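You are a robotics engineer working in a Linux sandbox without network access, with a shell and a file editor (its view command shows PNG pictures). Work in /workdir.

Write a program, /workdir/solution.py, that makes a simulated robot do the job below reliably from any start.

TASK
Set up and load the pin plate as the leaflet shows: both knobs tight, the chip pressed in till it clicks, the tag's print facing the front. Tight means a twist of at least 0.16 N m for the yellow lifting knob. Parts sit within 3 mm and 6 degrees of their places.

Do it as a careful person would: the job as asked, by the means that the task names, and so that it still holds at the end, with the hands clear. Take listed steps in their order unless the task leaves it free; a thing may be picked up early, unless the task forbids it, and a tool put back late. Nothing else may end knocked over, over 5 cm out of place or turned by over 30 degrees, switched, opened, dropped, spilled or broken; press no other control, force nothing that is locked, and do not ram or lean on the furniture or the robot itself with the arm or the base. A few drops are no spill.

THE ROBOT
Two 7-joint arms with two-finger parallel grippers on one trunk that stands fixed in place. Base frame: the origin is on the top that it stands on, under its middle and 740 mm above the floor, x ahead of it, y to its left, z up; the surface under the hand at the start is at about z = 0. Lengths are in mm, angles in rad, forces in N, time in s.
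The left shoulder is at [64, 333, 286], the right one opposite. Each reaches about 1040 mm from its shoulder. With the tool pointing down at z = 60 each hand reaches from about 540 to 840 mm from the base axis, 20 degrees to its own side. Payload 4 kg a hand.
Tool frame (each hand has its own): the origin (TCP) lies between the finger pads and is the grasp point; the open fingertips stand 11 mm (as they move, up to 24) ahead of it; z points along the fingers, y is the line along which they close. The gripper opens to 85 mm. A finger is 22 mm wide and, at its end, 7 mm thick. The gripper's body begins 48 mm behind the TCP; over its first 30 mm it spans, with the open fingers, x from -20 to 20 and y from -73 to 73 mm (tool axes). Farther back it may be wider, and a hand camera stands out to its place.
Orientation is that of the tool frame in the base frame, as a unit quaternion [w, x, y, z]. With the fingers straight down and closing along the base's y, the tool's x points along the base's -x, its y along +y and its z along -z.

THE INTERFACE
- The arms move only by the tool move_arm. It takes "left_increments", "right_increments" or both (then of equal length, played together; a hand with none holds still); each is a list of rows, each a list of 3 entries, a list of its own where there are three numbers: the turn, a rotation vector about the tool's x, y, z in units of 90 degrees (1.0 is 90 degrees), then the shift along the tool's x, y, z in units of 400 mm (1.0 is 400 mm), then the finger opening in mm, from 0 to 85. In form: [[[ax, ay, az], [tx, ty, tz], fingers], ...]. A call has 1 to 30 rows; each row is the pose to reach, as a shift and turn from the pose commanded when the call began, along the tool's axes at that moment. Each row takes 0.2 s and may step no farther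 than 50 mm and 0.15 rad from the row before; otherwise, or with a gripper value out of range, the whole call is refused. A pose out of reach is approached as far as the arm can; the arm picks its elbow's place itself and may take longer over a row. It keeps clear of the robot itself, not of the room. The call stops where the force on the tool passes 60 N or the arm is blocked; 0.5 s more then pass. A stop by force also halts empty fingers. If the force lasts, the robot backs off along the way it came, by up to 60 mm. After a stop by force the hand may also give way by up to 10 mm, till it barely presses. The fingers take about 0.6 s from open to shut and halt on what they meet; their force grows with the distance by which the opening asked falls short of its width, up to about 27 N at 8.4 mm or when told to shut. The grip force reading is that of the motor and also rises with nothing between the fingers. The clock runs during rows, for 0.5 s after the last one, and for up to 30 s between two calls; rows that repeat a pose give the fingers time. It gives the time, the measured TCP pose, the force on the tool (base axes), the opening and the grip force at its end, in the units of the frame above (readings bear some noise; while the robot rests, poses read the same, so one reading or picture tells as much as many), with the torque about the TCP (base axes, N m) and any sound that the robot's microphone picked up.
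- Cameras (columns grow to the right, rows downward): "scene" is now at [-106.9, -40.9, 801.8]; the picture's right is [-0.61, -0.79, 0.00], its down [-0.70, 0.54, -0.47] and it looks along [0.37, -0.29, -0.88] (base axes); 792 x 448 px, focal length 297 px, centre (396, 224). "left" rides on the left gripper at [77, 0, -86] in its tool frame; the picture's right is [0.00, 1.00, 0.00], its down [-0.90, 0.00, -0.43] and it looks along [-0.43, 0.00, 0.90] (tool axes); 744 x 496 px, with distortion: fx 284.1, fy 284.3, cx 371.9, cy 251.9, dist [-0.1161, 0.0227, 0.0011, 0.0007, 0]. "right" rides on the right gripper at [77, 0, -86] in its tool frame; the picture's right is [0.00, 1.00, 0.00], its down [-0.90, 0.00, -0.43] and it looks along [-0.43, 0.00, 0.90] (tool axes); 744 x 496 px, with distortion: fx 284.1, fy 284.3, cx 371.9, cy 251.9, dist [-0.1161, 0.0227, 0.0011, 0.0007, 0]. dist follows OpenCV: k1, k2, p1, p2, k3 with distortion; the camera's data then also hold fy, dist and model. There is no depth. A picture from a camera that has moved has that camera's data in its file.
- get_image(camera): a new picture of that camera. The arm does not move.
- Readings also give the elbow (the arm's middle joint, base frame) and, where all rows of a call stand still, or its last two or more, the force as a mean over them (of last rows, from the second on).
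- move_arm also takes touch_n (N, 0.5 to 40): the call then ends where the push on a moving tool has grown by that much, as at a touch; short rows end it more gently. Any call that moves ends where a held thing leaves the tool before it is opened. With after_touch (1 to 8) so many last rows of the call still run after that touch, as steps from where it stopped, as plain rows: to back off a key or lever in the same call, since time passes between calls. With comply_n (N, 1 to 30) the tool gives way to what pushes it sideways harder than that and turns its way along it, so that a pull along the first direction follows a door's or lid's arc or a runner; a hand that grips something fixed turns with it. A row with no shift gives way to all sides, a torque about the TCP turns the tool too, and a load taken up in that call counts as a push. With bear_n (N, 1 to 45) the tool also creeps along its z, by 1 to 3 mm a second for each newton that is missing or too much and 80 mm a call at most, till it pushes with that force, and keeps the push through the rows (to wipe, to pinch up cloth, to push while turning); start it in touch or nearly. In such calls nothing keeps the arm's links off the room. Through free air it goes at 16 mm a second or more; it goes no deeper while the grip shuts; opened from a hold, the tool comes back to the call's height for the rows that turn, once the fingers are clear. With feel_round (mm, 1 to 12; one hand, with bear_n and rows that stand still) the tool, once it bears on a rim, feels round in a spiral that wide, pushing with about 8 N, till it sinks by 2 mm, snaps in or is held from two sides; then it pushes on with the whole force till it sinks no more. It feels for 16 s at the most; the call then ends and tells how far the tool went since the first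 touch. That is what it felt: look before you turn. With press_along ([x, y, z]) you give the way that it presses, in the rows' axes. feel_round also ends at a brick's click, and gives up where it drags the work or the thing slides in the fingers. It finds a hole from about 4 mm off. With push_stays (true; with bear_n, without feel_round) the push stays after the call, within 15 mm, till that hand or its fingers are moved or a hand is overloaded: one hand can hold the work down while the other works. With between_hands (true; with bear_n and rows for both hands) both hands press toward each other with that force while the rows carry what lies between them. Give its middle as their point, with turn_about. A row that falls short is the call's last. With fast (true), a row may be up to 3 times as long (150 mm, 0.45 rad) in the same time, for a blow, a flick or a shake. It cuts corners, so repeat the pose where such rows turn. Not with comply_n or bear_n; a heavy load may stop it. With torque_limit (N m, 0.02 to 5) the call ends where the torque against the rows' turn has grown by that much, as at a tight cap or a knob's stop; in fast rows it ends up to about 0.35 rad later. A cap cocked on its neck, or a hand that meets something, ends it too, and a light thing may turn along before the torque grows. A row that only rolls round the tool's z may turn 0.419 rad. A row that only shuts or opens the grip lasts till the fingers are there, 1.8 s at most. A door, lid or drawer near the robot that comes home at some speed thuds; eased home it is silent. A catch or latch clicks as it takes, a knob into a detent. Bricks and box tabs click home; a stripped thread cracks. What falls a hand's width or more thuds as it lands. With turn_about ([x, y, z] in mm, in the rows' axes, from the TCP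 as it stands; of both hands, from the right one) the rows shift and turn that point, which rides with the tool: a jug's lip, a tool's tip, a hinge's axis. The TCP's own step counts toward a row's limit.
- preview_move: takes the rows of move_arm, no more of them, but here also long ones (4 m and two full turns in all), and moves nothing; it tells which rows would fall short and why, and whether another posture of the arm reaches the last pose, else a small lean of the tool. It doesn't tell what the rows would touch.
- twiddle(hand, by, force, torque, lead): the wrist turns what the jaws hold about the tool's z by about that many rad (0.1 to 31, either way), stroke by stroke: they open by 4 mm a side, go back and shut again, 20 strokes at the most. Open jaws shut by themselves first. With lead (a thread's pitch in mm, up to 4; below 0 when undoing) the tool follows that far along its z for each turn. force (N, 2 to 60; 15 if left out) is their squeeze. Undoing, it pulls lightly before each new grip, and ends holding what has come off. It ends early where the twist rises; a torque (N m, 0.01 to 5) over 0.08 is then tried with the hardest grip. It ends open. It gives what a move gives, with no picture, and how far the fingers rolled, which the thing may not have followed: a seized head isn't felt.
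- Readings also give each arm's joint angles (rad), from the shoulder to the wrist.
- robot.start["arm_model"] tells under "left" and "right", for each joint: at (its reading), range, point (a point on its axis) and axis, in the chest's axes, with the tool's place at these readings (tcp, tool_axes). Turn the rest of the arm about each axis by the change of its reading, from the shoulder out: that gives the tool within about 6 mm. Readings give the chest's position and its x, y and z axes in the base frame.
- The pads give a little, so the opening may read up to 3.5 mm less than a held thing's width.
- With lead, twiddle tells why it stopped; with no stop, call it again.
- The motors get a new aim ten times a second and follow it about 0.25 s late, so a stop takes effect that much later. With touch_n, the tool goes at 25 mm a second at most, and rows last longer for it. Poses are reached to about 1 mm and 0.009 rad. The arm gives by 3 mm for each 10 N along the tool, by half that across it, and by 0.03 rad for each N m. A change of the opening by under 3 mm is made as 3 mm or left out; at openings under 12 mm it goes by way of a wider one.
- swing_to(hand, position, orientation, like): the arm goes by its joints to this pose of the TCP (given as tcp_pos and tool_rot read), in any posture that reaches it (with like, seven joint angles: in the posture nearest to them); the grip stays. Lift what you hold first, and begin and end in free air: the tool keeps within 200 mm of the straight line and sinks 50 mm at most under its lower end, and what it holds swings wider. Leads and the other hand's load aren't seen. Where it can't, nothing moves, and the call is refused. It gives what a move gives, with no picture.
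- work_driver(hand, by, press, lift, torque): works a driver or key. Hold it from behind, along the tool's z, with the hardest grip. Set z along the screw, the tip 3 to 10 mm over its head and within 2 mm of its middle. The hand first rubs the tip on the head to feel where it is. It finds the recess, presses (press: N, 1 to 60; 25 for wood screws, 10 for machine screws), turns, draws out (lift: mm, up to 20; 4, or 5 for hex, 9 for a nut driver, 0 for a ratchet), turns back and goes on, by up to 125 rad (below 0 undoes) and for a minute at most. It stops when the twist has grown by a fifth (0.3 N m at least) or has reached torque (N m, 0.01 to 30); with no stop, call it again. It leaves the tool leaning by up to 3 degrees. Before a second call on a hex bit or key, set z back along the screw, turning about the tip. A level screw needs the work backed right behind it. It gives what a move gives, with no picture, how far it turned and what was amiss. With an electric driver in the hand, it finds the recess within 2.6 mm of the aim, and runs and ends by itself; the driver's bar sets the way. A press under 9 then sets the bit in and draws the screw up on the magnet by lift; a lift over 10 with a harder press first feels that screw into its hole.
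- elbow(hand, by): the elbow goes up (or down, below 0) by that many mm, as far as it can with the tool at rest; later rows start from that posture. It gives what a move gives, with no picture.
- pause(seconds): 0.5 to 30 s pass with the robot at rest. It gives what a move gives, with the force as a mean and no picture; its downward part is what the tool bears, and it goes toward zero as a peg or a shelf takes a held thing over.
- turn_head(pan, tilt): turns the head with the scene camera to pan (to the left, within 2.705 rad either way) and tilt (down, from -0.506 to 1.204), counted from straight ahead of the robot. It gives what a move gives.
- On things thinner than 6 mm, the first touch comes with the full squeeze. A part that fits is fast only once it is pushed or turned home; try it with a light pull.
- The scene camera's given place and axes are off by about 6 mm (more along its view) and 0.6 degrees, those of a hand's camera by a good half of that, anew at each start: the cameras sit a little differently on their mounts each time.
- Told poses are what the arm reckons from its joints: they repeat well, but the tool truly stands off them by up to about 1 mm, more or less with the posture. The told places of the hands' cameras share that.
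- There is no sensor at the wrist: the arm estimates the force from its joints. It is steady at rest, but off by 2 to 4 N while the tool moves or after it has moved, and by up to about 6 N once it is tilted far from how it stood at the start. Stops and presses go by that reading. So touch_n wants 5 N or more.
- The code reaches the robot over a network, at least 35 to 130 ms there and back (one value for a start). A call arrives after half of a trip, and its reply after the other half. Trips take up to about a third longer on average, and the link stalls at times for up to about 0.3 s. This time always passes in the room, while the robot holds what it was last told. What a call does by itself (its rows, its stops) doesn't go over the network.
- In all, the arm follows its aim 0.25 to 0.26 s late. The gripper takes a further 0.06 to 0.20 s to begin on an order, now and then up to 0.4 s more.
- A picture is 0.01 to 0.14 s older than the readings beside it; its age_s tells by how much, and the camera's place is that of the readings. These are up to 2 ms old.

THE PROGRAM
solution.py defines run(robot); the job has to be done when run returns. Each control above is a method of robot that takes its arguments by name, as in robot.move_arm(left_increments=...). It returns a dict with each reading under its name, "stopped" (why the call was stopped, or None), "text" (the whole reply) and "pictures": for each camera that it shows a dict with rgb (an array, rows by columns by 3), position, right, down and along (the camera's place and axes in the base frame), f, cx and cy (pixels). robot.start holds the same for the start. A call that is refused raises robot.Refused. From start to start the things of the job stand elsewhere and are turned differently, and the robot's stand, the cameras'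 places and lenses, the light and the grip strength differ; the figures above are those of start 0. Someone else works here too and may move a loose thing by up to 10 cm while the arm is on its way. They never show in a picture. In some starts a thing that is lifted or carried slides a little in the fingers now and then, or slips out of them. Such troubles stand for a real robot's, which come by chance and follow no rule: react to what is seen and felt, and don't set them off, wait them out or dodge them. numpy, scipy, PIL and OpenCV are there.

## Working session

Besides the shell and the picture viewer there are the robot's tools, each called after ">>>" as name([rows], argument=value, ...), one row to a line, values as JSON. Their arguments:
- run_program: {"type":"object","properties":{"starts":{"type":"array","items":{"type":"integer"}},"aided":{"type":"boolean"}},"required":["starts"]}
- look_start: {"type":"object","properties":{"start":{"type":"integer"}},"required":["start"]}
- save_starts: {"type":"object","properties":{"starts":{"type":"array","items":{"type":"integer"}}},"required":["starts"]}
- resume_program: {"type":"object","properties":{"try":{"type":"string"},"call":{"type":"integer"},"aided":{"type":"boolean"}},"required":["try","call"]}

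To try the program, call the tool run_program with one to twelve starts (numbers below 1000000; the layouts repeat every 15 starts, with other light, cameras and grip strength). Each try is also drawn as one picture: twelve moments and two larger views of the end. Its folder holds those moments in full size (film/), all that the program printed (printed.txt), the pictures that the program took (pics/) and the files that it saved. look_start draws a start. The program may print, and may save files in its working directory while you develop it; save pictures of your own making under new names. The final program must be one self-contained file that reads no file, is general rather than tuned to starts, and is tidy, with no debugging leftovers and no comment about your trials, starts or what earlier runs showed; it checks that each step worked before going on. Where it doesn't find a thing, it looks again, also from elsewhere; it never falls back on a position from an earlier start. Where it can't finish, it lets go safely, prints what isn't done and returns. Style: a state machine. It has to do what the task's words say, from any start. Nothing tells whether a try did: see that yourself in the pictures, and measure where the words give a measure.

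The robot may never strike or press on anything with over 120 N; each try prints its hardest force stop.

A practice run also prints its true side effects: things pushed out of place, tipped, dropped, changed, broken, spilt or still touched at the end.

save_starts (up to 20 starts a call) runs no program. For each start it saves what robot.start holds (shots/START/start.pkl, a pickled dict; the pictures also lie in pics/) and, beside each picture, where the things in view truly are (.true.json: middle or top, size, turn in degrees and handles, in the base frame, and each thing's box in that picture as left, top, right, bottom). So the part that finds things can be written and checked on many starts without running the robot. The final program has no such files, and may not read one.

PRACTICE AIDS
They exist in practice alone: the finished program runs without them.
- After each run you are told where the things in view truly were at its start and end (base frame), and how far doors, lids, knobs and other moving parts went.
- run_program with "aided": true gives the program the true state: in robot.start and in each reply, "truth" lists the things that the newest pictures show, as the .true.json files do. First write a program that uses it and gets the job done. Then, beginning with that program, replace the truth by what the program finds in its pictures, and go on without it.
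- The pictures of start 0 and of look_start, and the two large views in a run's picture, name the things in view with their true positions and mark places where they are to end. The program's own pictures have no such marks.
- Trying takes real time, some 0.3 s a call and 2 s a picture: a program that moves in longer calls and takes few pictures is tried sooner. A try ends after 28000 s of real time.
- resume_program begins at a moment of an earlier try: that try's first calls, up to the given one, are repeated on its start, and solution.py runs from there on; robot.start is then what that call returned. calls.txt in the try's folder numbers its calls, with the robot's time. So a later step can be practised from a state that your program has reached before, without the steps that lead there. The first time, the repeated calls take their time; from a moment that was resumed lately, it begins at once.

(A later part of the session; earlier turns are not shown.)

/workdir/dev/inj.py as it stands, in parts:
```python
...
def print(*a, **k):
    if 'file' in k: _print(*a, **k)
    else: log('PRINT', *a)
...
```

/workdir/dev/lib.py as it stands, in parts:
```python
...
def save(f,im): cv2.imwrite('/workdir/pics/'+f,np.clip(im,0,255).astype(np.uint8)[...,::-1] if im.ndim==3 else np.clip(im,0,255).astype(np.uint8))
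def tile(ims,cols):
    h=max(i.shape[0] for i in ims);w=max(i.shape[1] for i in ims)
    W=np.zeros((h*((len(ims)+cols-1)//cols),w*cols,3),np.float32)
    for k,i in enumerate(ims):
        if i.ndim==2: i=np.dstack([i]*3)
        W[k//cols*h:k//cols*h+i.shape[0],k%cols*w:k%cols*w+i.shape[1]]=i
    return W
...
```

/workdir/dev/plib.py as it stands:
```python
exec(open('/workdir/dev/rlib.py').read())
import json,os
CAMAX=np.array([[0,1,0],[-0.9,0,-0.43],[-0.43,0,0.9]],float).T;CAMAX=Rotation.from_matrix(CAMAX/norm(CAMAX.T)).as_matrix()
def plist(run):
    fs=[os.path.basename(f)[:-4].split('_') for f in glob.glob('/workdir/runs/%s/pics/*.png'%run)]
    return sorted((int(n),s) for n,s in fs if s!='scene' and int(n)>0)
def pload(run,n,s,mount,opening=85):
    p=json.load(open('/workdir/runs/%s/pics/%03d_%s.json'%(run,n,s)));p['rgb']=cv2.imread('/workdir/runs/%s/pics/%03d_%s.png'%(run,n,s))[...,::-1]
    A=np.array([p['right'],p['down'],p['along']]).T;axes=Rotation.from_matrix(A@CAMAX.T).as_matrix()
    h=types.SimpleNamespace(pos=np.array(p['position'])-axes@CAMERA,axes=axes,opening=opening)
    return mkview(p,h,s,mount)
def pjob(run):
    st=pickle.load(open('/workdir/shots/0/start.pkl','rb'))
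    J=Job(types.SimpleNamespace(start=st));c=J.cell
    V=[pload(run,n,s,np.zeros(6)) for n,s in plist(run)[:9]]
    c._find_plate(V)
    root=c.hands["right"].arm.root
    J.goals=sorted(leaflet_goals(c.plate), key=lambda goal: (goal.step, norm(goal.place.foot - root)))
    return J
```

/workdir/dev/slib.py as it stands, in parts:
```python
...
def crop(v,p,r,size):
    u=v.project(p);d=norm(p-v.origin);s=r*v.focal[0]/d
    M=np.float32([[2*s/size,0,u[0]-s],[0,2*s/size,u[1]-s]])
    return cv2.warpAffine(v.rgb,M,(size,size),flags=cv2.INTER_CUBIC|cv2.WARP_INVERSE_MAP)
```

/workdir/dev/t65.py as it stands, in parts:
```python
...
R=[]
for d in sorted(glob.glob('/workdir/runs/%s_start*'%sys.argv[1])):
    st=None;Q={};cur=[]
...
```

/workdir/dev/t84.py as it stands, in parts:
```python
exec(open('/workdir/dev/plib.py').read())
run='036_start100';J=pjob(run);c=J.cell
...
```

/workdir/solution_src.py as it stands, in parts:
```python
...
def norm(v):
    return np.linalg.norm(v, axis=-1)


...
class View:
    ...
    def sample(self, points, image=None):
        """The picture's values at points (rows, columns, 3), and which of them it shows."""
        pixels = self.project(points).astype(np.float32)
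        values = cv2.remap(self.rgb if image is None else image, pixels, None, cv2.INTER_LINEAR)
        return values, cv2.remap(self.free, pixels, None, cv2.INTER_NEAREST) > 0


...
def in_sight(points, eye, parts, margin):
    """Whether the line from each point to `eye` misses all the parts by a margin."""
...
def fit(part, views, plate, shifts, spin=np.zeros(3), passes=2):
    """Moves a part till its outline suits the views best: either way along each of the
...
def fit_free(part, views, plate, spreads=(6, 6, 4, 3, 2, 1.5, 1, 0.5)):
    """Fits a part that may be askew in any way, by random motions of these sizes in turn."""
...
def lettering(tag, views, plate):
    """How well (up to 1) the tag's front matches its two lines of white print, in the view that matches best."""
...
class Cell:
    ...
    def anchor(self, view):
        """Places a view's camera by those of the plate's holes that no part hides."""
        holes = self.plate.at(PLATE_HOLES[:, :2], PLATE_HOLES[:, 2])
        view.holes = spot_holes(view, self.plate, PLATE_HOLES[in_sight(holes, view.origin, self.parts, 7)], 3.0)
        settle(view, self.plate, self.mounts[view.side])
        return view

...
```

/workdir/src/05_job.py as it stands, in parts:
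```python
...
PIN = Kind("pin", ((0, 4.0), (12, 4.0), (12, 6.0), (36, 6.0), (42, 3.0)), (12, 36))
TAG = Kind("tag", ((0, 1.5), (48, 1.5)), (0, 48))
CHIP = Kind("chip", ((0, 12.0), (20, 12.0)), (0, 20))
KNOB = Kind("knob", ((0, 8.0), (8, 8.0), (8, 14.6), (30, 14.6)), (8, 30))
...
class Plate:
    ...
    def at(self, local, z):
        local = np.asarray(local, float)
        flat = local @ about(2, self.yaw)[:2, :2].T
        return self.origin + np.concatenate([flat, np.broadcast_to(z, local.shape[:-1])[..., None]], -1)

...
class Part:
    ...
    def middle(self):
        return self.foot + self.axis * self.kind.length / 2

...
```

>>> run_program(starts=[106,107,108,109,110,111,112,113,114,115,116,117])

```text
start 106: the program ran to its end; ended at 1385 s after 775 calls; force stops 0; side effects: none; picture: runs/039_start106/film.png
truly, at the start (base frame, mm): nest pin middle [286.0, -718.0, 25.0], turned 90.0 degrees; nest pin middle [286.0, -682.0, 25.0], turned 90.0 degrees; nest pin middle [250.0, -718.0, 25.0], turned 90.0 degrees; nest pin middle [286.0, -198.0, 25.0], turned 90.0 degrees; nest pin middle [286.0, -162.0, 25.0], turned 90.0 degrees; nest pin middle [250.0, -198.0, 25.0], turned 90.0 degrees; nest pin middle [250.0, -682.0, 25.0], turned 90.0 degrees; nest pin middle [214.0, -718.0, 25.0], turned 90.0 degrees; nest pin middle [214.0, -682.0, 25.0], turned 90.0 degrees; nest pin middle [214.0, -198.0, 25.0], turned 90.0 degrees; brass billet middle [196.0, -832.0, 30.0], turned 118.0 degrees; aluminium billet middle [357.0, -253.0, 30.0], turned -47.0 degrees; aluminium billet middle [1.0, -846.0, 30.0], turned -70.0 degrees; brass billet middle [44.0, -413.0, 30.0], turned 44.0 degrees; green order tag middle [170.0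, -700.0, 27.0], turned 90.0 degrees; yellow lifting knob middle [89.0, -729.0, 15.0], turned 75.0 degrees
truly, at the end (base frame, mm): nest pin middle [166.0, -368.0, 29.0], turned 76.0 degrees; nest pin middle [131.0, -388.0, 29.0], turned 34.0 degrees; nest pin middle [139.0, -467.0, 29.0], turned 32.0 degrees; nest pin middle [231.0, -413.0, 29.0], turned 52.0 degrees; nest pin middle [275.0, -388.0, 29.0], turned 138.0 degrees; nest pin middle [165.0, -407.0, 29.0], turned 11.0 degrees; nest pin middle [139.0, -517.0, 29.0], turned 75.0 degrees; nest pin middle [182.0, -492.0, 29.0], turned 105.0 degrees; nest pin middle [223.0, -492.0, 29.0], turned 121.0 degrees; nest pin middle [232.0, -363.0, 29.0], turned 100.0 degrees; nest pin middle [257.0, -512.0, 29.0], turned 0.0 degrees; brass billet middle [154.0, -387.0, 50.0], turned 87.0 degrees; aluminium billet middle [152.0, -491.0, 50.0], turned -138.0 degrees; aluminium billet middle [246.0, -388.0, 50.0], turned -70.0 degrees; brass billet middle [245.0, -491.0, 50.0], turned 149.0 degrees; green order tag middle [132.0, -562.0, 31.0], turned 90.0 degrees
carry: the left arm did not arrive: stopped (left hand): the held thing left the tool; the commanded pose is now the measured one
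A knob is tight: it holds against 0.43 N m.
A knob is tight: it holds against 0.43 N m.
The pin plate is set up and loaded.

start 107: the program ran to its end; ended at 1260 s after 715 calls; force stops 0; side effects: none; picture: runs/039_start107/film.png
truly, at the start (base frame, mm): nest pin middle [286.0, -668.0, 25.0], turned 90.0 degrees; nest pin middle [286.0, -632.0, 25.0], turned 90.0 degrees; nest pin middle [250.0, -668.0, 25.0], turned 90.0 degrees; nest pin middle [286.0, -148.0, 25.0], turned 90.0 degrees; nest pin middle [286.0, -112.0, 25.0], turned 90.0 degrees; nest pin middle [250.0, -148.0, 25.0], turned 90.0 degrees; nest pin middle [250.0, -632.0, 25.0], turned 90.0 degrees; nest pin middle [214.0, -668.0, 25.0], turned 90.0 degrees; nest pin middle [207.0, -594.0, 6.0], turned 5.0 degrees; nest pin middle [250.0, -112.0, 25.0], turned 90.0 degrees; nest pin middle [214.0, -148.0, 25.0], turned 90.0 degrees; nest pin middle [214.0, -112.0, 25.0], turned 90.0 degrees; brass billet middle [47.0, -774.0, 30.0], turned 32.0 degrees; aluminium billet middle [31.0, -107.0, 30.0], turned 83.0 degrees; aluminium billet middle [317.0, -537.0, 30.0], turned 56.0 degrees; brass billet middle [110.0, -203.0, 30.0], turned 72.0 degrees
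truly, at the end (base frame, mm): nest pin middle [139.0, -467.0, 29.0], turned 30.0 degrees; nest pin middle [139.0, -417.0, 29.0], turned 30.0 degrees; nest pin middle [275.0, -338.0, 29.0], turned 90.0 degrees; nest pin middle [257.0, -462.0, 29.0], turned 0.0 degrees; nest pin middle [232.0, -313.0, 29.0], turned 81.0 degrees; nest pin middle [223.0, -442.0, 29.0], turned 124.0 degrees; nest pin middle [182.0, -442.0, 29.0], turned 60.0 degrees; nest pin middle [131.0, -338.0, 29.0], turned 50.0 degrees; nest pin middle [232.0, -363.0, 29.0], turned 135.0 degrees; nest pin middle [166.0, -319.0, 29.0], turned 90.0 degrees; nest pin middle [165.0, -358.0, 29.0], turned 121.0 degrees; brass billet middle [245.0, -442.0, 50.0], turned 91.0 degrees; aluminium billet middle [246.0, -338.0, 50.0], turned 173.0 degrees; aluminium billet middle [153.0, -442.0, 50.0], turned 86.0 degrees; brass billet middle [153.0, -339.0, 50.0], turned 102.0 degrees; green order tag middle [132.0, -512.0, 31.0], turned 90.0 degrees
A knob is tight: it holds against 0.35 N m.
A knob is tight: it holds against 0.66 N m.
The pin plate is set up and loaded.

start 108: the program ran to its end; ended at 1241 s after 723 calls; force stops 0; side effects: none; picture: runs/039_start108/film.png
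truly, at the start (base frame, mm): nest pin middle [286.0, -668.0, 25.0], turned 90.0 degrees; nest pin middle [286.0, -632.0, 25.0], turned 90.0 degrees; nest pin middle [250.0, -668.0, 25.0], turned 90.0 degrees; nest pin middle [286.0, -148.0, 25.0], turned 90.0 degrees; nest pin middle [286.0, -112.0, 25.0], turned 90.0 degrees; nest pin middle [250.0, -148.0, 25.0], turned 90.0 degrees; nest pin middle [250.0, -632.0, 25.0], turned 90.0 degrees; nest pin middle [214.0, -668.0, 25.0], turned 90.0 degrees; nest pin middle [214.0, -632.0, 25.0], turned 90.0 degrees; nest pin middle [250.0, -112.0, 25.0], turned 90.0 degrees; nest pin middle [214.0, -148.0, 25.0], turned 90.0 degrees; nest pin middle [214.0, -112.0, 25.0], turned 90.0 degrees; brass billet middle [4.0, -665.0, 30.0], turned -39.0 degrees; aluminium billet middle [251.0, 5.0, 30.0], turned 170.0 degrees; aluminium billet middle [143.0, -773.0, 30.0], turned 99.0 degrees; brass billet middle [76.0, -226.0, 30.0], turned -35.0 degrees
truly, at the end (base frame, mm): nest pin middle [166.0, -318.0, 29.0], turned 60.0 degrees; nest pin middle [131.0, -338.0, 29.0], turned 60.0 degrees; nest pin middle [139.0, -417.0, 29.0], turned 62.0 degrees; nest pin middle [274.0, -338.0, 29.0], turned 104.0 degrees; nest pin middle [223.0, -442.0, 29.0], turned 91.0 degrees; nest pin middle [232.0, -313.0, 29.0], turned 89.0 degrees; nest pin middle [165.0, -358.0, 29.0], turned 16.0 degrees; nest pin middle [183.0, -442.0, 29.0], turned 62.0 degrees; nest pin middle [140.0, -467.0, 29.0], turned 60.0 degrees; nest pin middle [232.0, -363.0, 29.0], turned 135.0 degrees; nest pin middle [257.0, -462.0, 29.0], turned 44.0 degrees; nest pin middle [257.0, -422.0, 29.0], turned 119.0 degrees; brass billet middle [247.0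, -443.0, 50.0], turned 6.0 degrees; aluminium billet middle [246.0, -337.0, 50.0], turned -159.0 degrees; aluminium billet middle [153.0, -441.0, 50.0], turned -171.0 degrees; brass billet middle [154.0, -338.0, 50.0], turned -50.0 degrees
A knob is tight: it holds against 0.66 N m.
A knob is tight: it holds against 0.57 N m.
The pin plate is set up and loaded.

start 109: the program ran to its end; ended at 1655 s after 867 calls; force stops 0; side effects: none; picture: runs/039_start109/film.png
truly, at the start (base frame, mm): nest pin middle [286.0, -668.0, 25.0], turned 90.0 degrees; nest pin middle [286.0, -632.0, 25.0], turned 90.0 degrees; nest pin middle [250.0, -668.0, 25.0], turned 90.0 degrees; nest pin middle [286.0, -148.0, 25.0], turned 90.0 degrees; nest pin middle [286.0, -112.0, 25.0], turned 90.0 degrees; nest pin middle [250.0, -148.0, 25.0], turned 90.0 degrees; nest pin middle [250.0, -632.0, 25.0], turned 90.0 degrees; nest pin middle [214.0, -668.0, 25.0], turned 90.0 degrees; nest pin middle [214.0, -632.0, 25.0], turned 90.0 degrees; nest pin middle [250.0, -112.0, 25.0], turned 90.0 degrees; nest pin middle [214.0, -148.0, 25.0], turned 90.0 degrees; nest pin middle [214.0, -112.0, 25.0], turned 90.0 degrees; brass billet middle [279.0, -774.0, 30.0], turned 66.0 degrees; aluminium billet middle [357.0, -246.0, 30.0], turned -49.0 degrees; aluminium billet middle [363.0, -687.0, 30.0], turned -43.0 degrees; brass billet middle [332.0, -57.0, 30.0], turned -56.0 degrees
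truly, at the end (base frame, mm): nest pin middle [140.0, -467.0, 29.0], turned 44.0 degrees; nest pin middle [131.0, -338.0, 29.0], turned 60.0 degrees; nest pin middle [258.0, -422.0, 29.0], turned 105.0 degrees; nest pin middle [166.0, -358.0, 29.0], turned 104.0 degrees; nest pin middle [165.0, -318.0, 29.0], turned 89.0 degrees; nest pin middle [139.0, -417.0, 29.0], turned 63.0 degrees; nest pin middle [274.0, -338.0, 29.0], turned 165.0 degrees; nest pin middle [257.0, -462.0, 29.0], turned 75.0 degrees; nest pin middle [223.0, -442.0, 29.0], turned 105.0 degrees; nest pin middle [183.0, -442.0, 29.0], turned 135.0 degrees; nest pin middle [232.0, -363.0, 29.0], turned 73.0 degrees; nest pin middle [231.0, -313.0, 29.0], turned 91.0 degrees; brass billet middle [246.0, -442.0, 50.0], turned 65.0 degrees; aluminium billet middle [153.0, -443.0, 50.0], turned -47.0 degrees; aluminium billet middle [245.0, -338.0, 50.0], turned 32.0 degrees; brass billet middle [153.0, -339.0, 50.0], turned -41.0 degrees
lift: the left arm fell short: stopped in row 3 (left hand): the held thing left the tool; the commanded pose is now the measured one
carry: the right arm did not arrive: stopped (right hand): the held thing left the tool; the commanded pose is now the measured one
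A knob is tight: it holds against 0.37 N m.
carry: the left arm did not arrive: stopped (left hand): the held thing left the tool; the commanded pose is now the measured one
A knob is tight: it holds against 0.43 N m.
The pin plate is set up and loaded.

start 110: the program ran to its end; ended at 1507 s after 817 calls; force stops 0; side effects: none; picture: runs/039_start110/film.png
truly, at the start (base frame, mm): nest pin middle [294.0, -715.0, 6.0], turned 1.0 degrees; nest pin middle [286.0, -632.0, 25.0], turned 90.0 degrees; nest pin middle [250.0, -668.0, 25.0], turned 90.0 degrees; nest pin middle [286.0, -148.0, 25.0], turned 90.0 degrees; nest pin middle [286.0, -112.0, 25.0], turned 90.0 degrees; nest pin middle [250.0, -148.0, 25.0], turned 90.0 degrees; nest pin middle [250.0, -632.0, 25.0], turned 90.0 degrees; nest pin middle [214.0, -668.0, 25.0], turned 90.0 degrees; nest pin middle [214.0, -632.0, 25.0], turned 90.0 degrees; nest pin middle [250.0, -112.0, 25.0], turned 90.0 degrees; nest pin middle [214.0, -148.0, 25.0], turned 90.0 degrees; nest pin middle [214.0, -112.0, 25.0], turned 90.0 degrees; brass billet middle [157.0, -776.0, 30.0], turned 41.0 degrees; aluminium billet middle [340.0, -293.0, 30.0], turned -179.0 degrees; aluminium billet middle [8.0, -784.0, 30.0], turned 142.0 degrees; brass billet middle [142.0, 13.0, 30.0], turned 45.0 degrees
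truly, at the end (base frame, mm): nest pin middle [131.0, -338.0, 29.0], turned -81.0 degrees; nest pin middle [166.0, -318.0, 29.0], turned 92.0 degrees; nest pin middle [140.0, -417.0, 29.0], turned 61.0 degrees; nest pin middle [275.0, -338.0, 29.0], turned 120.0 degrees; nest pin middle [224.0, -442.0, 29.0], turned 105.0 degrees; nest pin middle [257.0, -462.0, 29.0], turned 16.0 degrees; nest pin middle [166.0, -358.0, 29.0], turned 17.0 degrees; nest pin middle [183.0, -442.0, 29.0], turned 60.0 degrees; nest pin middle [140.0, -467.0, 29.0], turned 60.0 degrees; nest pin middle [257.0, -422.0, 29.0], turned 105.0 degrees; nest pin middle [232.0, -313.0, 29.0], turned 90.0 degrees; nest pin middle [232.0, -363.0, 29.0], turned 135.0 degrees; brass billet middle [154.0, -339.0, 50.0], turned 27.0 degrees; aluminium billet middle [155.0, -443.0, 50.0], turned 137.0 degrees; aluminium billet middle [246.0, -339.0, 50.0], turned 142.0 degrees; brass billet middle [246.0, -444.0, 50.0], turned 145.0 degrees
A knob is tight: it holds against 0.37 N m.
A knob is tight: it holds against 0.53 N m.
fetch: the brass billet is not where it was
fetch: the brass billet is not where it was
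The pin plate is set up and loaded.

start 111: the program ran to its end; ended at 1209 s after 696 calls; force stops 0; side effects: none; picture: runs/039_start111/film.png
truly, at the start (base frame, mm): nest pin middle [286.0, -668.0, 25.0], turned 90.0 degrees; nest pin middle [286.0, -632.0, 25.0], turned 90.0 degrees; nest pin middle [250.0, -668.0, 25.0], turned 90.0 degrees; nest pin middle [286.0, -148.0, 25.0], turned 90.0 degrees; nest pin middle [286.0, -112.0, 25.0], turned 90.0 degrees; nest pin middle [250.0, -148.0, 25.0], turned 90.0 degrees; nest pin middle [250.0, -632.0, 25.0], turned 90.0 degrees; nest pin middle [214.0, -668.0, 25.0], turned 90.0 degrees; nest pin middle [214.0, -632.0, 25.0], turned 90.0 degrees; nest pin middle [250.0, -112.0, 25.0], turned 90.0 degrees; nest pin middle [214.0, -148.0, 25.0], turned 90.0 degrees; nest pin middle [214.0, -112.0, 25.0], turned 90.0 degrees; brass billet middle [334.0, -534.0, 30.0], turned 38.0 degrees; aluminium billet middle [48.0, -204.0, 30.0], turned 142.0 degrees; aluminium billet middle [107.0, -724.0, 30.0], turned -1.0 degrees; brass billet middle [318.0, -292.0, 30.0], turned -83.0 degrees
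truly, at the end (base frame, mm): nest pin middle [258.0, -422.0, 29.0], turned 105.0 degrees; nest pin middle [275.0, -338.0, 29.0], turned -165.0 degrees; nest pin middle [257.0, -462.0, 29.0], turned 75.0 degrees; nest pin middle [131.0, -338.0, 29.0], turned 135.0 degrees; nest pin middle [165.0, -318.0, 29.0], turned 105.0 degrees; nest pin middle [166.0, -358.0, 29.0], turned 105.0 degrees; nest pin middle [224.0, -442.0, 29.0], turned 105.0 degrees; nest pin middle [183.0, -442.0, 29.0], turned 60.0 degrees; nest pin middle [140.0, -467.0, 29.0], turned 90.0 degrees; nest pin middle [140.0, -417.0, 29.0], turned 120.0 degrees; nest pin middle [232.0, -313.0, 29.0], turned 90.0 degrees; nest pin middle [232.0, -363.0, 29.0], turned 135.0 degrees; brass billet middle [246.0, -441.0, 50.0], turned 54.0 degrees; aluminium billet middle [246.0, -338.0, 50.0], turned 172.0 degrees; aluminium billet middle [154.0, -442.0, 50.0], turned 59.0 degrees; brass billet middle [154.0, -338.0, 50.0], turned -100.0 degrees
A knob is tight: it holds against 0.47 N m.
A knob is tight: it holds against 0.45 N m.
The pin plate is set up and loaded.

start 112: the program ran to its end; ended at 1479 s after 822 calls; force stops 0; side effects: none; picture: runs/039_start112/film.png
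truly, at the start (base frame, mm): nest pin middle [286.0, -668.0, 25.0], turned 90.0 degrees; nest pin middle [286.0, -632.0, 25.0], turned 90.0 degrees; nest pin middle [250.0, -668.0, 25.0], turned 90.0 degrees; nest pin middle [297.0, -197.0, 6.0], turned 177.0 degrees; nest pin middle [286.0, -112.0, 25.0], turned 90.0 degrees; nest pin middle [250.0, -148.0, 25.0], turned 90.0 degrees; nest pin middle [250.0, -632.0, 25.0], turned 90.0 degrees; nest pin middle [214.0, -668.0, 25.0], turned 90.0 degrees; nest pin middle [214.0, -632.0, 25.0], turned 90.0 degrees; nest pin middle [250.0, -112.0, 25.0], turned 90.0 degrees; nest pin middle [214.0, -148.0, 25.0], turned 90.0 degrees; nest pin middle [214.0, -112.0, 25.0], turned 90.0 degrees; brass billet middle [338.0, -772.0, 30.0], turned -149.0 degrees; aluminium billet middle [83.0, -237.0, 30.0], turned 19.0 degrees; aluminium billet middle [145.0, -812.0, 30.0], turned 19.0 degrees; brass billet middle [344.0, -230.0, 30.0], turned 98.0 degrees
truly, at the end (base frame, mm): nest pin middle [275.0, -338.0, 29.0], turned 105.0 degrees; nest pin middle [183.0, -442.0, 29.0], turned 120.0 degrees; nest pin middle [257.0, -422.0, 29.0], turned 105.0 degrees; nest pin middle [131.0, -338.0, 29.0], turned 77.0 degrees; nest pin middle [165.0, -319.0, 29.0], turned 119.0 degrees; nest pin middle [165.0, -358.0, 29.0], turned 76.0 degrees; nest pin middle [140.0, -467.0, 29.0], turned 135.0 degrees; nest pin middle [257.0, -462.0, 29.0], turned 75.0 degrees; nest pin middle [223.0, -442.0, 29.0], turned 105.0 degrees; nest pin middle [140.0, -417.0, 29.0], turned 107.0 degrees; nest pin middle [232.0, -313.0, 29.0], turned 105.0 degrees; nest pin middle [232.0, -363.0, 29.0], turned 135.0 degrees; brass billet middle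 [246.0, -442.0, 50.0], turned -119.0 degrees; aluminium billet middle [246.0, -340.0, 50.0], turned 27.0 degrees; aluminium billet middle [155.0, -443.0, 50.0], turned 79.0 degrees; brass billet middle [155.0, -338.0, 50.0], turned 98.0 degrees
lift: the right arm fell short: stopped in row 3 (right hand): the held thing left the tool; the commanded pose is now the measured one
A knob is tight: it holds against 0.51 N m.
A knob is tight: it holds against 0.36 N m.
lift: the right arm fell short: stopped in row 4 (right hand): the held thing left the tool; the commanded pose is now the measured one
The pin plate is set up and loaded.

start 113: the program ran to its end; ended at 1235 s after 697 calls; force stops 0; side effects: none; picture: runs/039_start113/film.png
truly, at the start (base frame, mm): nest pin middle [286.0, -768.0, 25.0], turned 90.0 degrees; nest pin middle [286.0, -732.0, 25.0], turned 90.0 degrees; nest pin middle [250.0, -768.0, 25.0], turned 90.0 degrees; nest pin middle [286.0, -248.0, 25.0], turned 90.0 degrees; nest pin middle [286.0, -212.0, 25.0], turned 90.0 degrees; nest pin middle [250.0, -248.0, 25.0], turned 90.0 degrees; nest pin middle [250.0, -732.0, 25.0], turned 90.0 degrees; nest pin middle [214.0, -768.0, 25.0], turned 90.0 degrees; nest pin middle [214.0, -732.0, 25.0], turned 90.0 degrees; nest pin middle [250.0, -212.0, 25.0], turned 90.0 degrees; nest pin middle [214.0, -248.0, 25.0], turned 90.0 degrees; nest pin middle [214.0, -212.0, 25.0], turned 90.0 degrees; brass billet middle [175.0, -835.0, 30.0], turned -33.0 degrees; aluminium billet middle [152.0, -130.0, 30.0], turned -4.0 degrees; aluminium billet middle [113.0, -692.0, 30.0], turned 136.0 degrees; brass billet middle [53.0, -424.0, 30.0], turned -47.0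 degrees
truly, at the end (base frame, mm): nest pin middle [183.0, -542.0, 29.0], turned 45.0 degrees; nest pin middle [231.0, -413.0, 29.0], turned 150.0 degrees; nest pin middle [274.0, -438.0, 29.0], turned 90.0 degrees; nest pin middle [165.0, -418.0, 29.0], turned 120.0 degrees; nest pin middle [131.0, -438.0, 29.0], turned 89.0 degrees; nest pin middle [139.0, -567.0, 29.0], turned 0.0 degrees; nest pin middle [165.0, -458.0, 29.0], turned 149.0 degrees; nest pin middle [232.0, -463.0, 29.0], turned 75.0 degrees; nest pin middle [139.0, -517.0, 29.0], turned 89.0 degrees; nest pin middle [223.0, -542.0, 29.0], turned 31.0 degrees; nest pin middle [257.0, -562.0, 29.0], turned 0.0 degrees; brass billet middle [153.0, -437.0, 50.0], turned 57.0 degrees; aluminium billet middle [153.0, -542.0, 50.0], turned -78.0 degrees; aluminium billet middle [245.0, -438.0, 50.0], turned 166.0 degrees; brass billet middle [246.0, -541.0, 50.0], turned -91.0 degrees; green order tag middle [132.0, -612.0, 31.0], turned 90.0 degrees
A knob is tight: it holds against 1.07 N m.
A knob is tight: it holds against 0.35 N m.
The pin plate is set up and loaded.

start 114: the program ran to its end; ended at 1482 s after 767 calls; force stops 0; side effects: none; picture: runs/039_start114/film.png
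truly, at the start (base frame, mm): nest pin middle [286.0, -768.0, 25.0], turned 90.0 degrees; nest pin middle [273.0, -686.0, 6.0], turned 5.0 degrees; nest pin middle [250.0, -768.0, 25.0], turned 90.0 degrees; nest pin middle [286.0, -248.0, 25.0], turned 90.0 degrees; nest pin middle [286.0, -212.0, 25.0], turned 90.0 degrees; nest pin middle [250.0, -248.0, 25.0], turned 90.0 degrees; nest pin middle [250.0, -732.0, 25.0], turned 90.0 degrees; nest pin middle [214.0, -768.0, 25.0], turned 90.0 degrees; nest pin middle [214.0, -732.0, 25.0], turned 90.0 degrees; nest pin middle [250.0, -212.0, 25.0], turned 90.0 degrees; nest pin middle [214.0, -248.0, 25.0], turned 90.0 degrees; nest pin middle [214.0, -212.0, 25.0], turned 90.0 degrees; brass billet middle [126.0, -668.0, 30.0], turned -34.0 degrees; aluminium billet middle [179.0, -91.0, 30.0], turned -88.0 degrees; aluminium billet middle [51.0, -595.0, 30.0], turned -115.0 degrees; brass billet middle [85.0, -518.0, 30.0], turned -42.0 degrees
truly, at the end (base frame, mm): nest pin middle [275.0, -438.0, 29.0], turned 160.0 degrees; nest pin middle [131.0, -438.0, 29.0], turned 11.0 degrees; nest pin middle [139.0, -567.0, 29.0], turned 90.0 degrees; nest pin middle [165.0, -458.0, 29.0], turned 138.0 degrees; nest pin middle [165.0, -418.0, 29.0], turned 89.0 degrees; nest pin middle [223.0, -542.0, 29.0], turned -15.0 degrees; nest pin middle [231.0, -463.0, 29.0], turned 119.0 degrees; nest pin middle [183.0, -542.0, 29.0], turned 61.0 degrees; nest pin middle [258.0, -522.0, 29.0], turned 60.0 degrees; nest pin middle [231.0, -413.0, 29.0], turned 135.0 degrees; nest pin middle [257.0, -562.0, 29.0], turned 0.0 degrees; brass billet middle [153.0, -437.0, 50.0], turned -3.0 degrees; aluminium billet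 middle [154.0, -542.0, 50.0], turned -135.0 degrees; aluminium billet middle [245.0, -438.0, 50.0], turned -130.0 degrees; brass billet middle [245.0, -542.0, 50.0], turned -56.0 degrees; green order tag middle [132.0, -612.0, 31.0], turned 90.0 degrees
fetch: the pin is not where it was
carry: the right arm did not arrive: stopped (right hand): the held thing left the tool; the commanded pose is now the measured one
A knob is tight: it holds against 0.52 N m.
A knob is tight: it holds against 0.56 N m.
The pin plate is set up and loaded.

start 115: the program ran to its end; ended at 1182 s after 683 calls; force stops 0; side effects: none; picture: runs/039_start115/film.png
truly, at the start (base frame, mm): nest pin middle [286.0, -668.0, 25.0], turned 90.0 degrees; nest pin middle [286.0, -632.0, 25.0], turned 90.0 degrees; nest pin middle [250.0, -668.0, 25.0], turned 90.0 degrees; nest pin middle [286.0, -148.0, 25.0], turned 90.0 degrees; nest pin middle [286.0, -112.0, 25.0], turned 90.0 degrees; nest pin middle [250.0, -148.0, 25.0], turned 90.0 degrees; nest pin middle [250.0, -632.0, 25.0], turned 90.0 degrees; nest pin middle [214.0, -668.0, 25.0], turned 90.0 degrees; nest pin middle [214.0, -632.0, 25.0], turned 90.0 degrees; nest pin middle [250.0, -112.0, 25.0], turned 90.0 degrees; nest pin middle [214.0, -148.0, 25.0], turned 90.0 degrees; nest pin middle [214.0, -112.0, 25.0], turned 90.0 degrees; brass billet middle [240.0, -770.0, 30.0], turned 57.0 degrees; aluminium billet middle [152.0, 74.0, 30.0], turned 45.0 degrees; aluminium billet middle [65.0, -418.0, 30.0], turned -79.0 degrees; brass billet middle [328.0, -21.0, 30.0], turned -21.0 degrees
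truly, at the end (base frame, mm): nest pin middle [165.0, -319.0, 29.0], turned 60.0 degrees; nest pin middle [132.0, -338.0, 29.0], turned 60.0 degrees; nest pin middle [139.0, -417.0, 29.0], turned 60.0 degrees; nest pin middle [275.0, -338.0, 29.0], turned 105.0 degrees; nest pin middle [223.0, -442.0, 29.0], turned 76.0 degrees; nest pin middle [231.0, -313.0, 29.0], turned 90.0 degrees; nest pin middle [165.0, -358.0, 29.0], turned 15.0 degrees; nest pin middle [183.0, -442.0, 29.0], turned 60.0 degrees; nest pin middle [140.0, -467.0, 29.0], turned 60.0 degrees; nest pin middle [232.0, -363.0, 29.0], turned 135.0 degrees; nest pin middle [257.0, -422.0, 29.0], turned 90.0 degrees; nest pin middle [257.0, -462.0, 29.0], turned 15.0 degrees; brass billet middle [245.0, -442.0, 50.0], turned 86.0 degrees; aluminium billet middle [246.0, -339.0, 50.0], turned 105.0 degrees; aluminium billet middle [152.0, -442.0, 50.0], turned -49.0 degrees; brass billet middle [154.0, -339.0, 50.0], turned -5.0 degrees
A knob is tight: it holds against 0.52 N m.
A knob is tight: it holds against 0.50 N m.
The pin plate is set up and loaded.

start 116: the program ran to its end; ended at 1160 s after 693 calls; force stops 0; side effects: none; picture: runs/039_start116/film.png
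truly, at the start (base frame, mm): nest pin middle [286.0, -668.0, 25.0], turned 90.0 degrees; nest pin middle [286.0, -632.0, 25.0], turned 90.0 degrees; nest pin middle [250.0, -668.0, 25.0], turned 90.0 degrees; nest pin middle [286.0, -148.0, 25.0], turned 90.0 degrees; nest pin middle [286.0, -112.0, 25.0], turned 90.0 degrees; nest pin middle [250.0, -148.0, 25.0], turned 90.0 degrees; nest pin middle [250.0, -632.0, 25.0], turned 90.0 degrees; nest pin middle [214.0, -668.0, 25.0], turned 90.0 degrees; nest pin middle [214.0, -632.0, 25.0], turned 90.0 degrees; nest pin middle [250.0, -112.0, 25.0], turned 90.0 degrees; nest pin middle [214.0, -148.0, 25.0], turned 90.0 degrees; nest pin middle [214.0, -112.0, 25.0], turned 90.0 degrees; brass billet middle [162.0, -847.0, 30.0], turned 59.0 degrees; aluminium billet middle [298.0, 12.0, 30.0], turned 159.0 degrees; aluminium billet middle [61.0, -422.0, 30.0], turned 180.0 degrees; brass billet middle [332.0, -71.0, 30.0], turned 14.0 degrees
truly, at the end (base frame, mm): nest pin middle [165.0, -318.0, 29.0], turned 60.0 degrees; nest pin middle [131.0, -338.0, 29.0], turned 60.0 degrees; nest pin middle [139.0, -417.0, 29.0], turned 60.0 degrees; nest pin middle [275.0, -338.0, 29.0], turned 120.0 degrees; nest pin middle [223.0, -442.0, 29.0], turned 119.0 degrees; nest pin middle [257.0, -462.0, 29.0], turned 15.0 degrees; nest pin middle [165.0, -358.0, 29.0], turned 15.0 degrees; nest pin middle [183.0, -442.0, 29.0], turned 60.0 degrees; nest pin middle [140.0, -467.0, 29.0], turned 60.0 degrees; nest pin middle [231.0, -313.0, 29.0], turned 90.0 degrees; nest pin middle [232.0, -363.0, 29.0], turned 135.0 degrees; brass billet middle [245.0, -441.0, 50.0], turned 104.0 degrees; aluminium billet middle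 [247.0, -339.0, 50.0], turned 174.0 degrees; aluminium billet middle [153.0, -441.0, 50.0], turned -164.0 degrees; brass billet middle [153.0, -338.0, 50.0], turned 14.0 degrees; green order tag middle [132.0, -512.0, 31.0], turned 90.0 degrees
A knob is tight: it holds against 0.60 N m.
A knob is tight: it holds against 0.63 N m.
The pin plate is set up and loaded.

start 117: the program ran to its end; ended at 1345 s after 771 calls; force stops 0; side effects: none; picture: runs/039_start117/film.png
truly, at the start (base frame, mm): nest pin middle [286.0, -668.0, 25.0], turned 90.0 degrees; nest pin middle [286.0, -632.0, 25.0], turned 90.0 degrees; nest pin middle [250.0, -668.0, 25.0], turned 90.0 degrees; nest pin middle [286.0, -148.0, 25.0], turned 90.0 degrees; nest pin middle [286.0, -112.0, 25.0], turned 90.0 degrees; nest pin middle [250.0, -148.0, 25.0], turned 90.0 degrees; nest pin middle [250.0, -632.0, 25.0], turned 90.0 degrees; nest pin middle [214.0, -668.0, 25.0], turned 90.0 degrees; nest pin middle [214.0, -632.0, 25.0], turned 90.0 degrees; nest pin middle [250.0, -112.0, 25.0], turned 90.0 degrees; nest pin middle [214.0, -148.0, 25.0], turned 90.0 degrees; nest pin middle [214.0, -112.0, 25.0], turned 90.0 degrees; brass billet middle [313.0, -446.0, 30.0], turned 134.0 degrees; aluminium billet middle [19.0, -201.0, 30.0], turned 104.0 degrees; aluminium billet middle [111.0, -781.0, 30.0], turned 96.0 degrees; brass billet middle [90.0, 72.0, 30.0], turned -115.0 degrees
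truly, at the end (base frame, mm): nest pin middle [165.0, -319.0, 29.0], turned 91.0 degrees; nest pin middle [131.0, -338.0, 29.0], turned 59.0 degrees; nest pin middle [140.0, -417.0, 29.0], turned 60.0 degrees; nest pin middle [275.0, -338.0, 29.0], turned 105.0 degrees; nest pin middle [223.0, -442.0, 29.0], turned 91.0 degrees; nest pin middle [232.0, -313.0, 29.0], turned 90.0 degrees; nest pin middle [166.0, -358.0, 29.0], turned 3.0 degrees; nest pin middle [183.0, -442.0, 29.0], turned 60.0 degrees; nest pin middle [139.0, -467.0, 29.0], turned 62.0 degrees; nest pin middle [231.0, -363.0, 29.0], turned 142.0 degrees; nest pin middle [257.0, -422.0, 29.0], turned 90.0 degrees; nest pin middle [258.0, -462.0, 29.0], turned 45.0 degrees; brass billet middle [155.0, -339.0, 50.0], turned 89.0 degrees; aluminium billet middle [154.0, -443.0, 50.0], turned 150.0 degrees; aluminium billet middle [245.0, -339.0, 50.0], turned -159.0 degrees; brass billet middle [246.0, -442.0, 50.0], turned 140.0 degrees
A knob is tight: it holds against 0.36 N m.
A knob is tight: it holds against 0.54 N m.
The pin plate is set up and loaded.
```

```bash
cd /workdir; cat > dev/pverify.py <<'E'
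exec(open('/workdir/dev/plib.py').read())
rows=[];tops=[]
for d in sorted(glob.glob('/workdir/runs/%s_start*'%sys.argv[1]),key=lambda d:int(d.split('start')[1])):
    run=d.split('/')[-1];J=pjob(run);c=J.cell;L=plist(run)
    c.parts=[g.place for g in J.goals]
    V=[c.anchor(pload(run,n,s,c.mounts[s])) for n,s in L[-9:]]
    out={};ims=[]
    for g in J.goals:
        others=[p for p in c.parts if p is not g.place]
        W=[v for v in V if in_sight(g.place.head,v.origin,others,3)] or V
        p,s=fit(g.place,W,c.plate,np.diag([3,3,4.]) if g.place.kind is not PIN else np.diag([1.5,1.5,4.]))
        e=p.middle-g.place.middle;k=g.place.kind
        out.setdefault(k.name[:3],[]).append((norm(e[:2]),e[2],s))
        if k is TAG: tilt=fit_free(p,W,c.plate)[0].tilt;let=lettering(g.place,W,c.plate)
        if k in (TAG,CHIP,KNOB):
            best=max(W,key=lambda v:(v.origin-g.place.middle)[0]/norm(v.origin-g.place.middle)**2*(v.sample(g.place.middle[None,None])[1][0,0]));im=crop(best,g.place.middle,36,160)
            ims.append(im[::-1,::-1] if k is TAG else im)
    print(run,'tag tilt %.1f print %.2f'%(np.degrees(tilt),let),' '.join('%s xy%.1f z%+.1f..%+.1f s%.2f;'%(k,max(x[0] for x in v),min(x[1] for x in v),max(x[1] for x in v),min(x[2] for x in v)) for k,v in out.items()),flush=True)
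    rows+=ims;t=crop(V[2],c.plate.at((0,0),30),185,400)[::-1,::-1].copy();cv2.putText(t,run[-3:],(5,25),0,0.8,(255,0,0),2);tops.append(t)
save('ver_parts.png',tile(rows,8));save('ver_tops.png',tile(tops,4))
E
OPENBLAS_NUM_THREADS=1 python3 dev/pverify.py 039
```

```text
039_start106 tag tilt 0.4 print 0.89 pin xy1.4 z-1.1..+0.5 s0.28; kno xy0.5 z-1.3..+0.2 s0.57; chi xy0.3 z+1.5..+1.5 s0.60; tag xy1.0 z-0.6..-0.6 s0.61; bra xy1.7 z-0.9..-0.8 s0.51; alu xy1.8 z-0.7..-0.5 s0.48;
039_start107 tag tilt 0.6 print 0.92 pin xy1.1 z-0.9..+0.7 s0.34; kno xy0.3 z-1.0..-0.7 s0.59; tag xy0.4 z-0.9..-0.9 s0.58; chi xy0.1 z+0.8..+0.8 s0.61; bra xy1.5 z-1.2..-0.9 s0.51; alu xy1.3 z-0.7..-0.6 s0.48;
039_start108 tag tilt 2.9 print 0.90 pin xy0.9 z-0.8..+0.4 s0.38; kno xy0.3 z-1.0..-0.2 s0.57; tag xy0.5 z-0.9..-0.9 s0.53; chi xy0.1 z+0.6..+0.6 s0.60; bra xy0.9 z-1.6..-0.8 s0.52; alu xy1.1 z-1.0..-0.9 s0.50;
039_start109 tag tilt 1.3 print 0.90 pin xy1.0 z-1.2..+0.1 s0.35; kno xy0.4 z-0.7..-0.1 s0.55; tag xy0.6 z-0.6..-0.6 s0.57; chi xy0.3 z+0.6..+0.6 s0.60; bra xy1.6 z-1.7..-1.0 s0.51; alu xy1.6 z-0.9..-0.7 s0.49;
039_start110 tag tilt 2.0 print 0.91 pin xy1.2 z-0.9..-0.0 s0.34; kno xy0.3 z-0.9..-0.0 s0.57; tag xy0.6 z-0.5..-0.5 s0.54; chi xy0.1 z+0.6..+0.6 s0.61; bra xy1.5 z-1.6..-1.4 s0.52; alu xy1.3 z-1.1..-0.9 s0.50;
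039_start111 tag tilt 1.7 print 0.92 pin xy0.8 z-1.0..+0.1 s0.35; kno xy0.3 z-0.5..-0.1 s0.58; tag xy0.4 z-0.6..-0.6 s0.60; chi xy0.1 z+0.6..+0.6 s0.61; bra xy0.9 z-1.4..-0.9 s0.53; alu xy0.7 z-0.7..-0.5 s0.49;
039_start112 tag tilt 1.8 print 0.93 pin xy0.8 z-0.9..+0.2 s0.34; kno xy0.3 z-0.9..-0.0 s0.58; tag xy0.6 z-1.0..-1.0 s0.57; chi xy0.0 z+0.7..+0.7 s0.61; bra xy1.0 z-1.5..-1.1 s0.53; alu xy1.8 z-1.0..-0.9 s0.50;
039_start113 tag tilt 0.9 print 0.93 pin xy1.6 z-3.1..+0.0 s0.32; kno xy0.4 z-1.0..-0.9 s0.56; chi xy0.1 z-0.2..-0.2 s0.61; tag xy0.6 z-1.2..-1.2 s0.62; bra xy1.0 z-1.7..-1.2 s0.52; alu xy1.0 z-1.0..-0.7 s0.47;
039_start114 tag tilt 0.2 print 0.91 pin xy0.9 z-1.4..+0.5 s0.36; kno xy0.5 z-1.0..-0.0 s0.54; chi xy0.2 z+0.8..+0.8 s0.60; tag xy1.1 z-1.2..-1.2 s0.61; bra xy1.0 z-1.4..-1.2 s0.52; alu xy0.6 z-0.9..-0.6 s0.45;
039_start115 tag tilt 0.6 print 0.92 pin xy1.2 z-1.0..+0.4 s0.36; kno xy0.4 z-0.4..-0.1 s0.55; tag xy0.2 z-1.3..-1.3 s0.52; chi xy0.0 z+0.3..+0.3 s0.59; bra xy1.3 z-1.7..-1.0 s0.49; alu xy1.8 z-1.3..-0.8 s0.49;
039_start116 tag tilt 1.1 print 0.92 pin xy1.0 z-0.8..+1.0 s0.39; kno xy0.4 z-1.0..+0.0 s0.55; tag xy0.3 z-1.0..-1.0 s0.54; chi xy0.1 z+0.3..+0.3 s0.60; bra xy1.1 z-1.6..-0.9 s0.51; alu xy1.5 z-0.9..-0.9 s0.50;
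039_start117 tag tilt 1.2 print 0.92 pin xy0.9 z-0.7..+0.3 s0.34; kno xy0.2 z-0.9..-0.1 s0.58; tag xy0.5 z-0.8..-0.8 s0.57; chi xy0.0 z+0.7..+0.7 s0.61; bra xy1.4 z-1.6..-1.3 s0.53; alu xy1.6 z-0.9..-0.9 s0.50;
```

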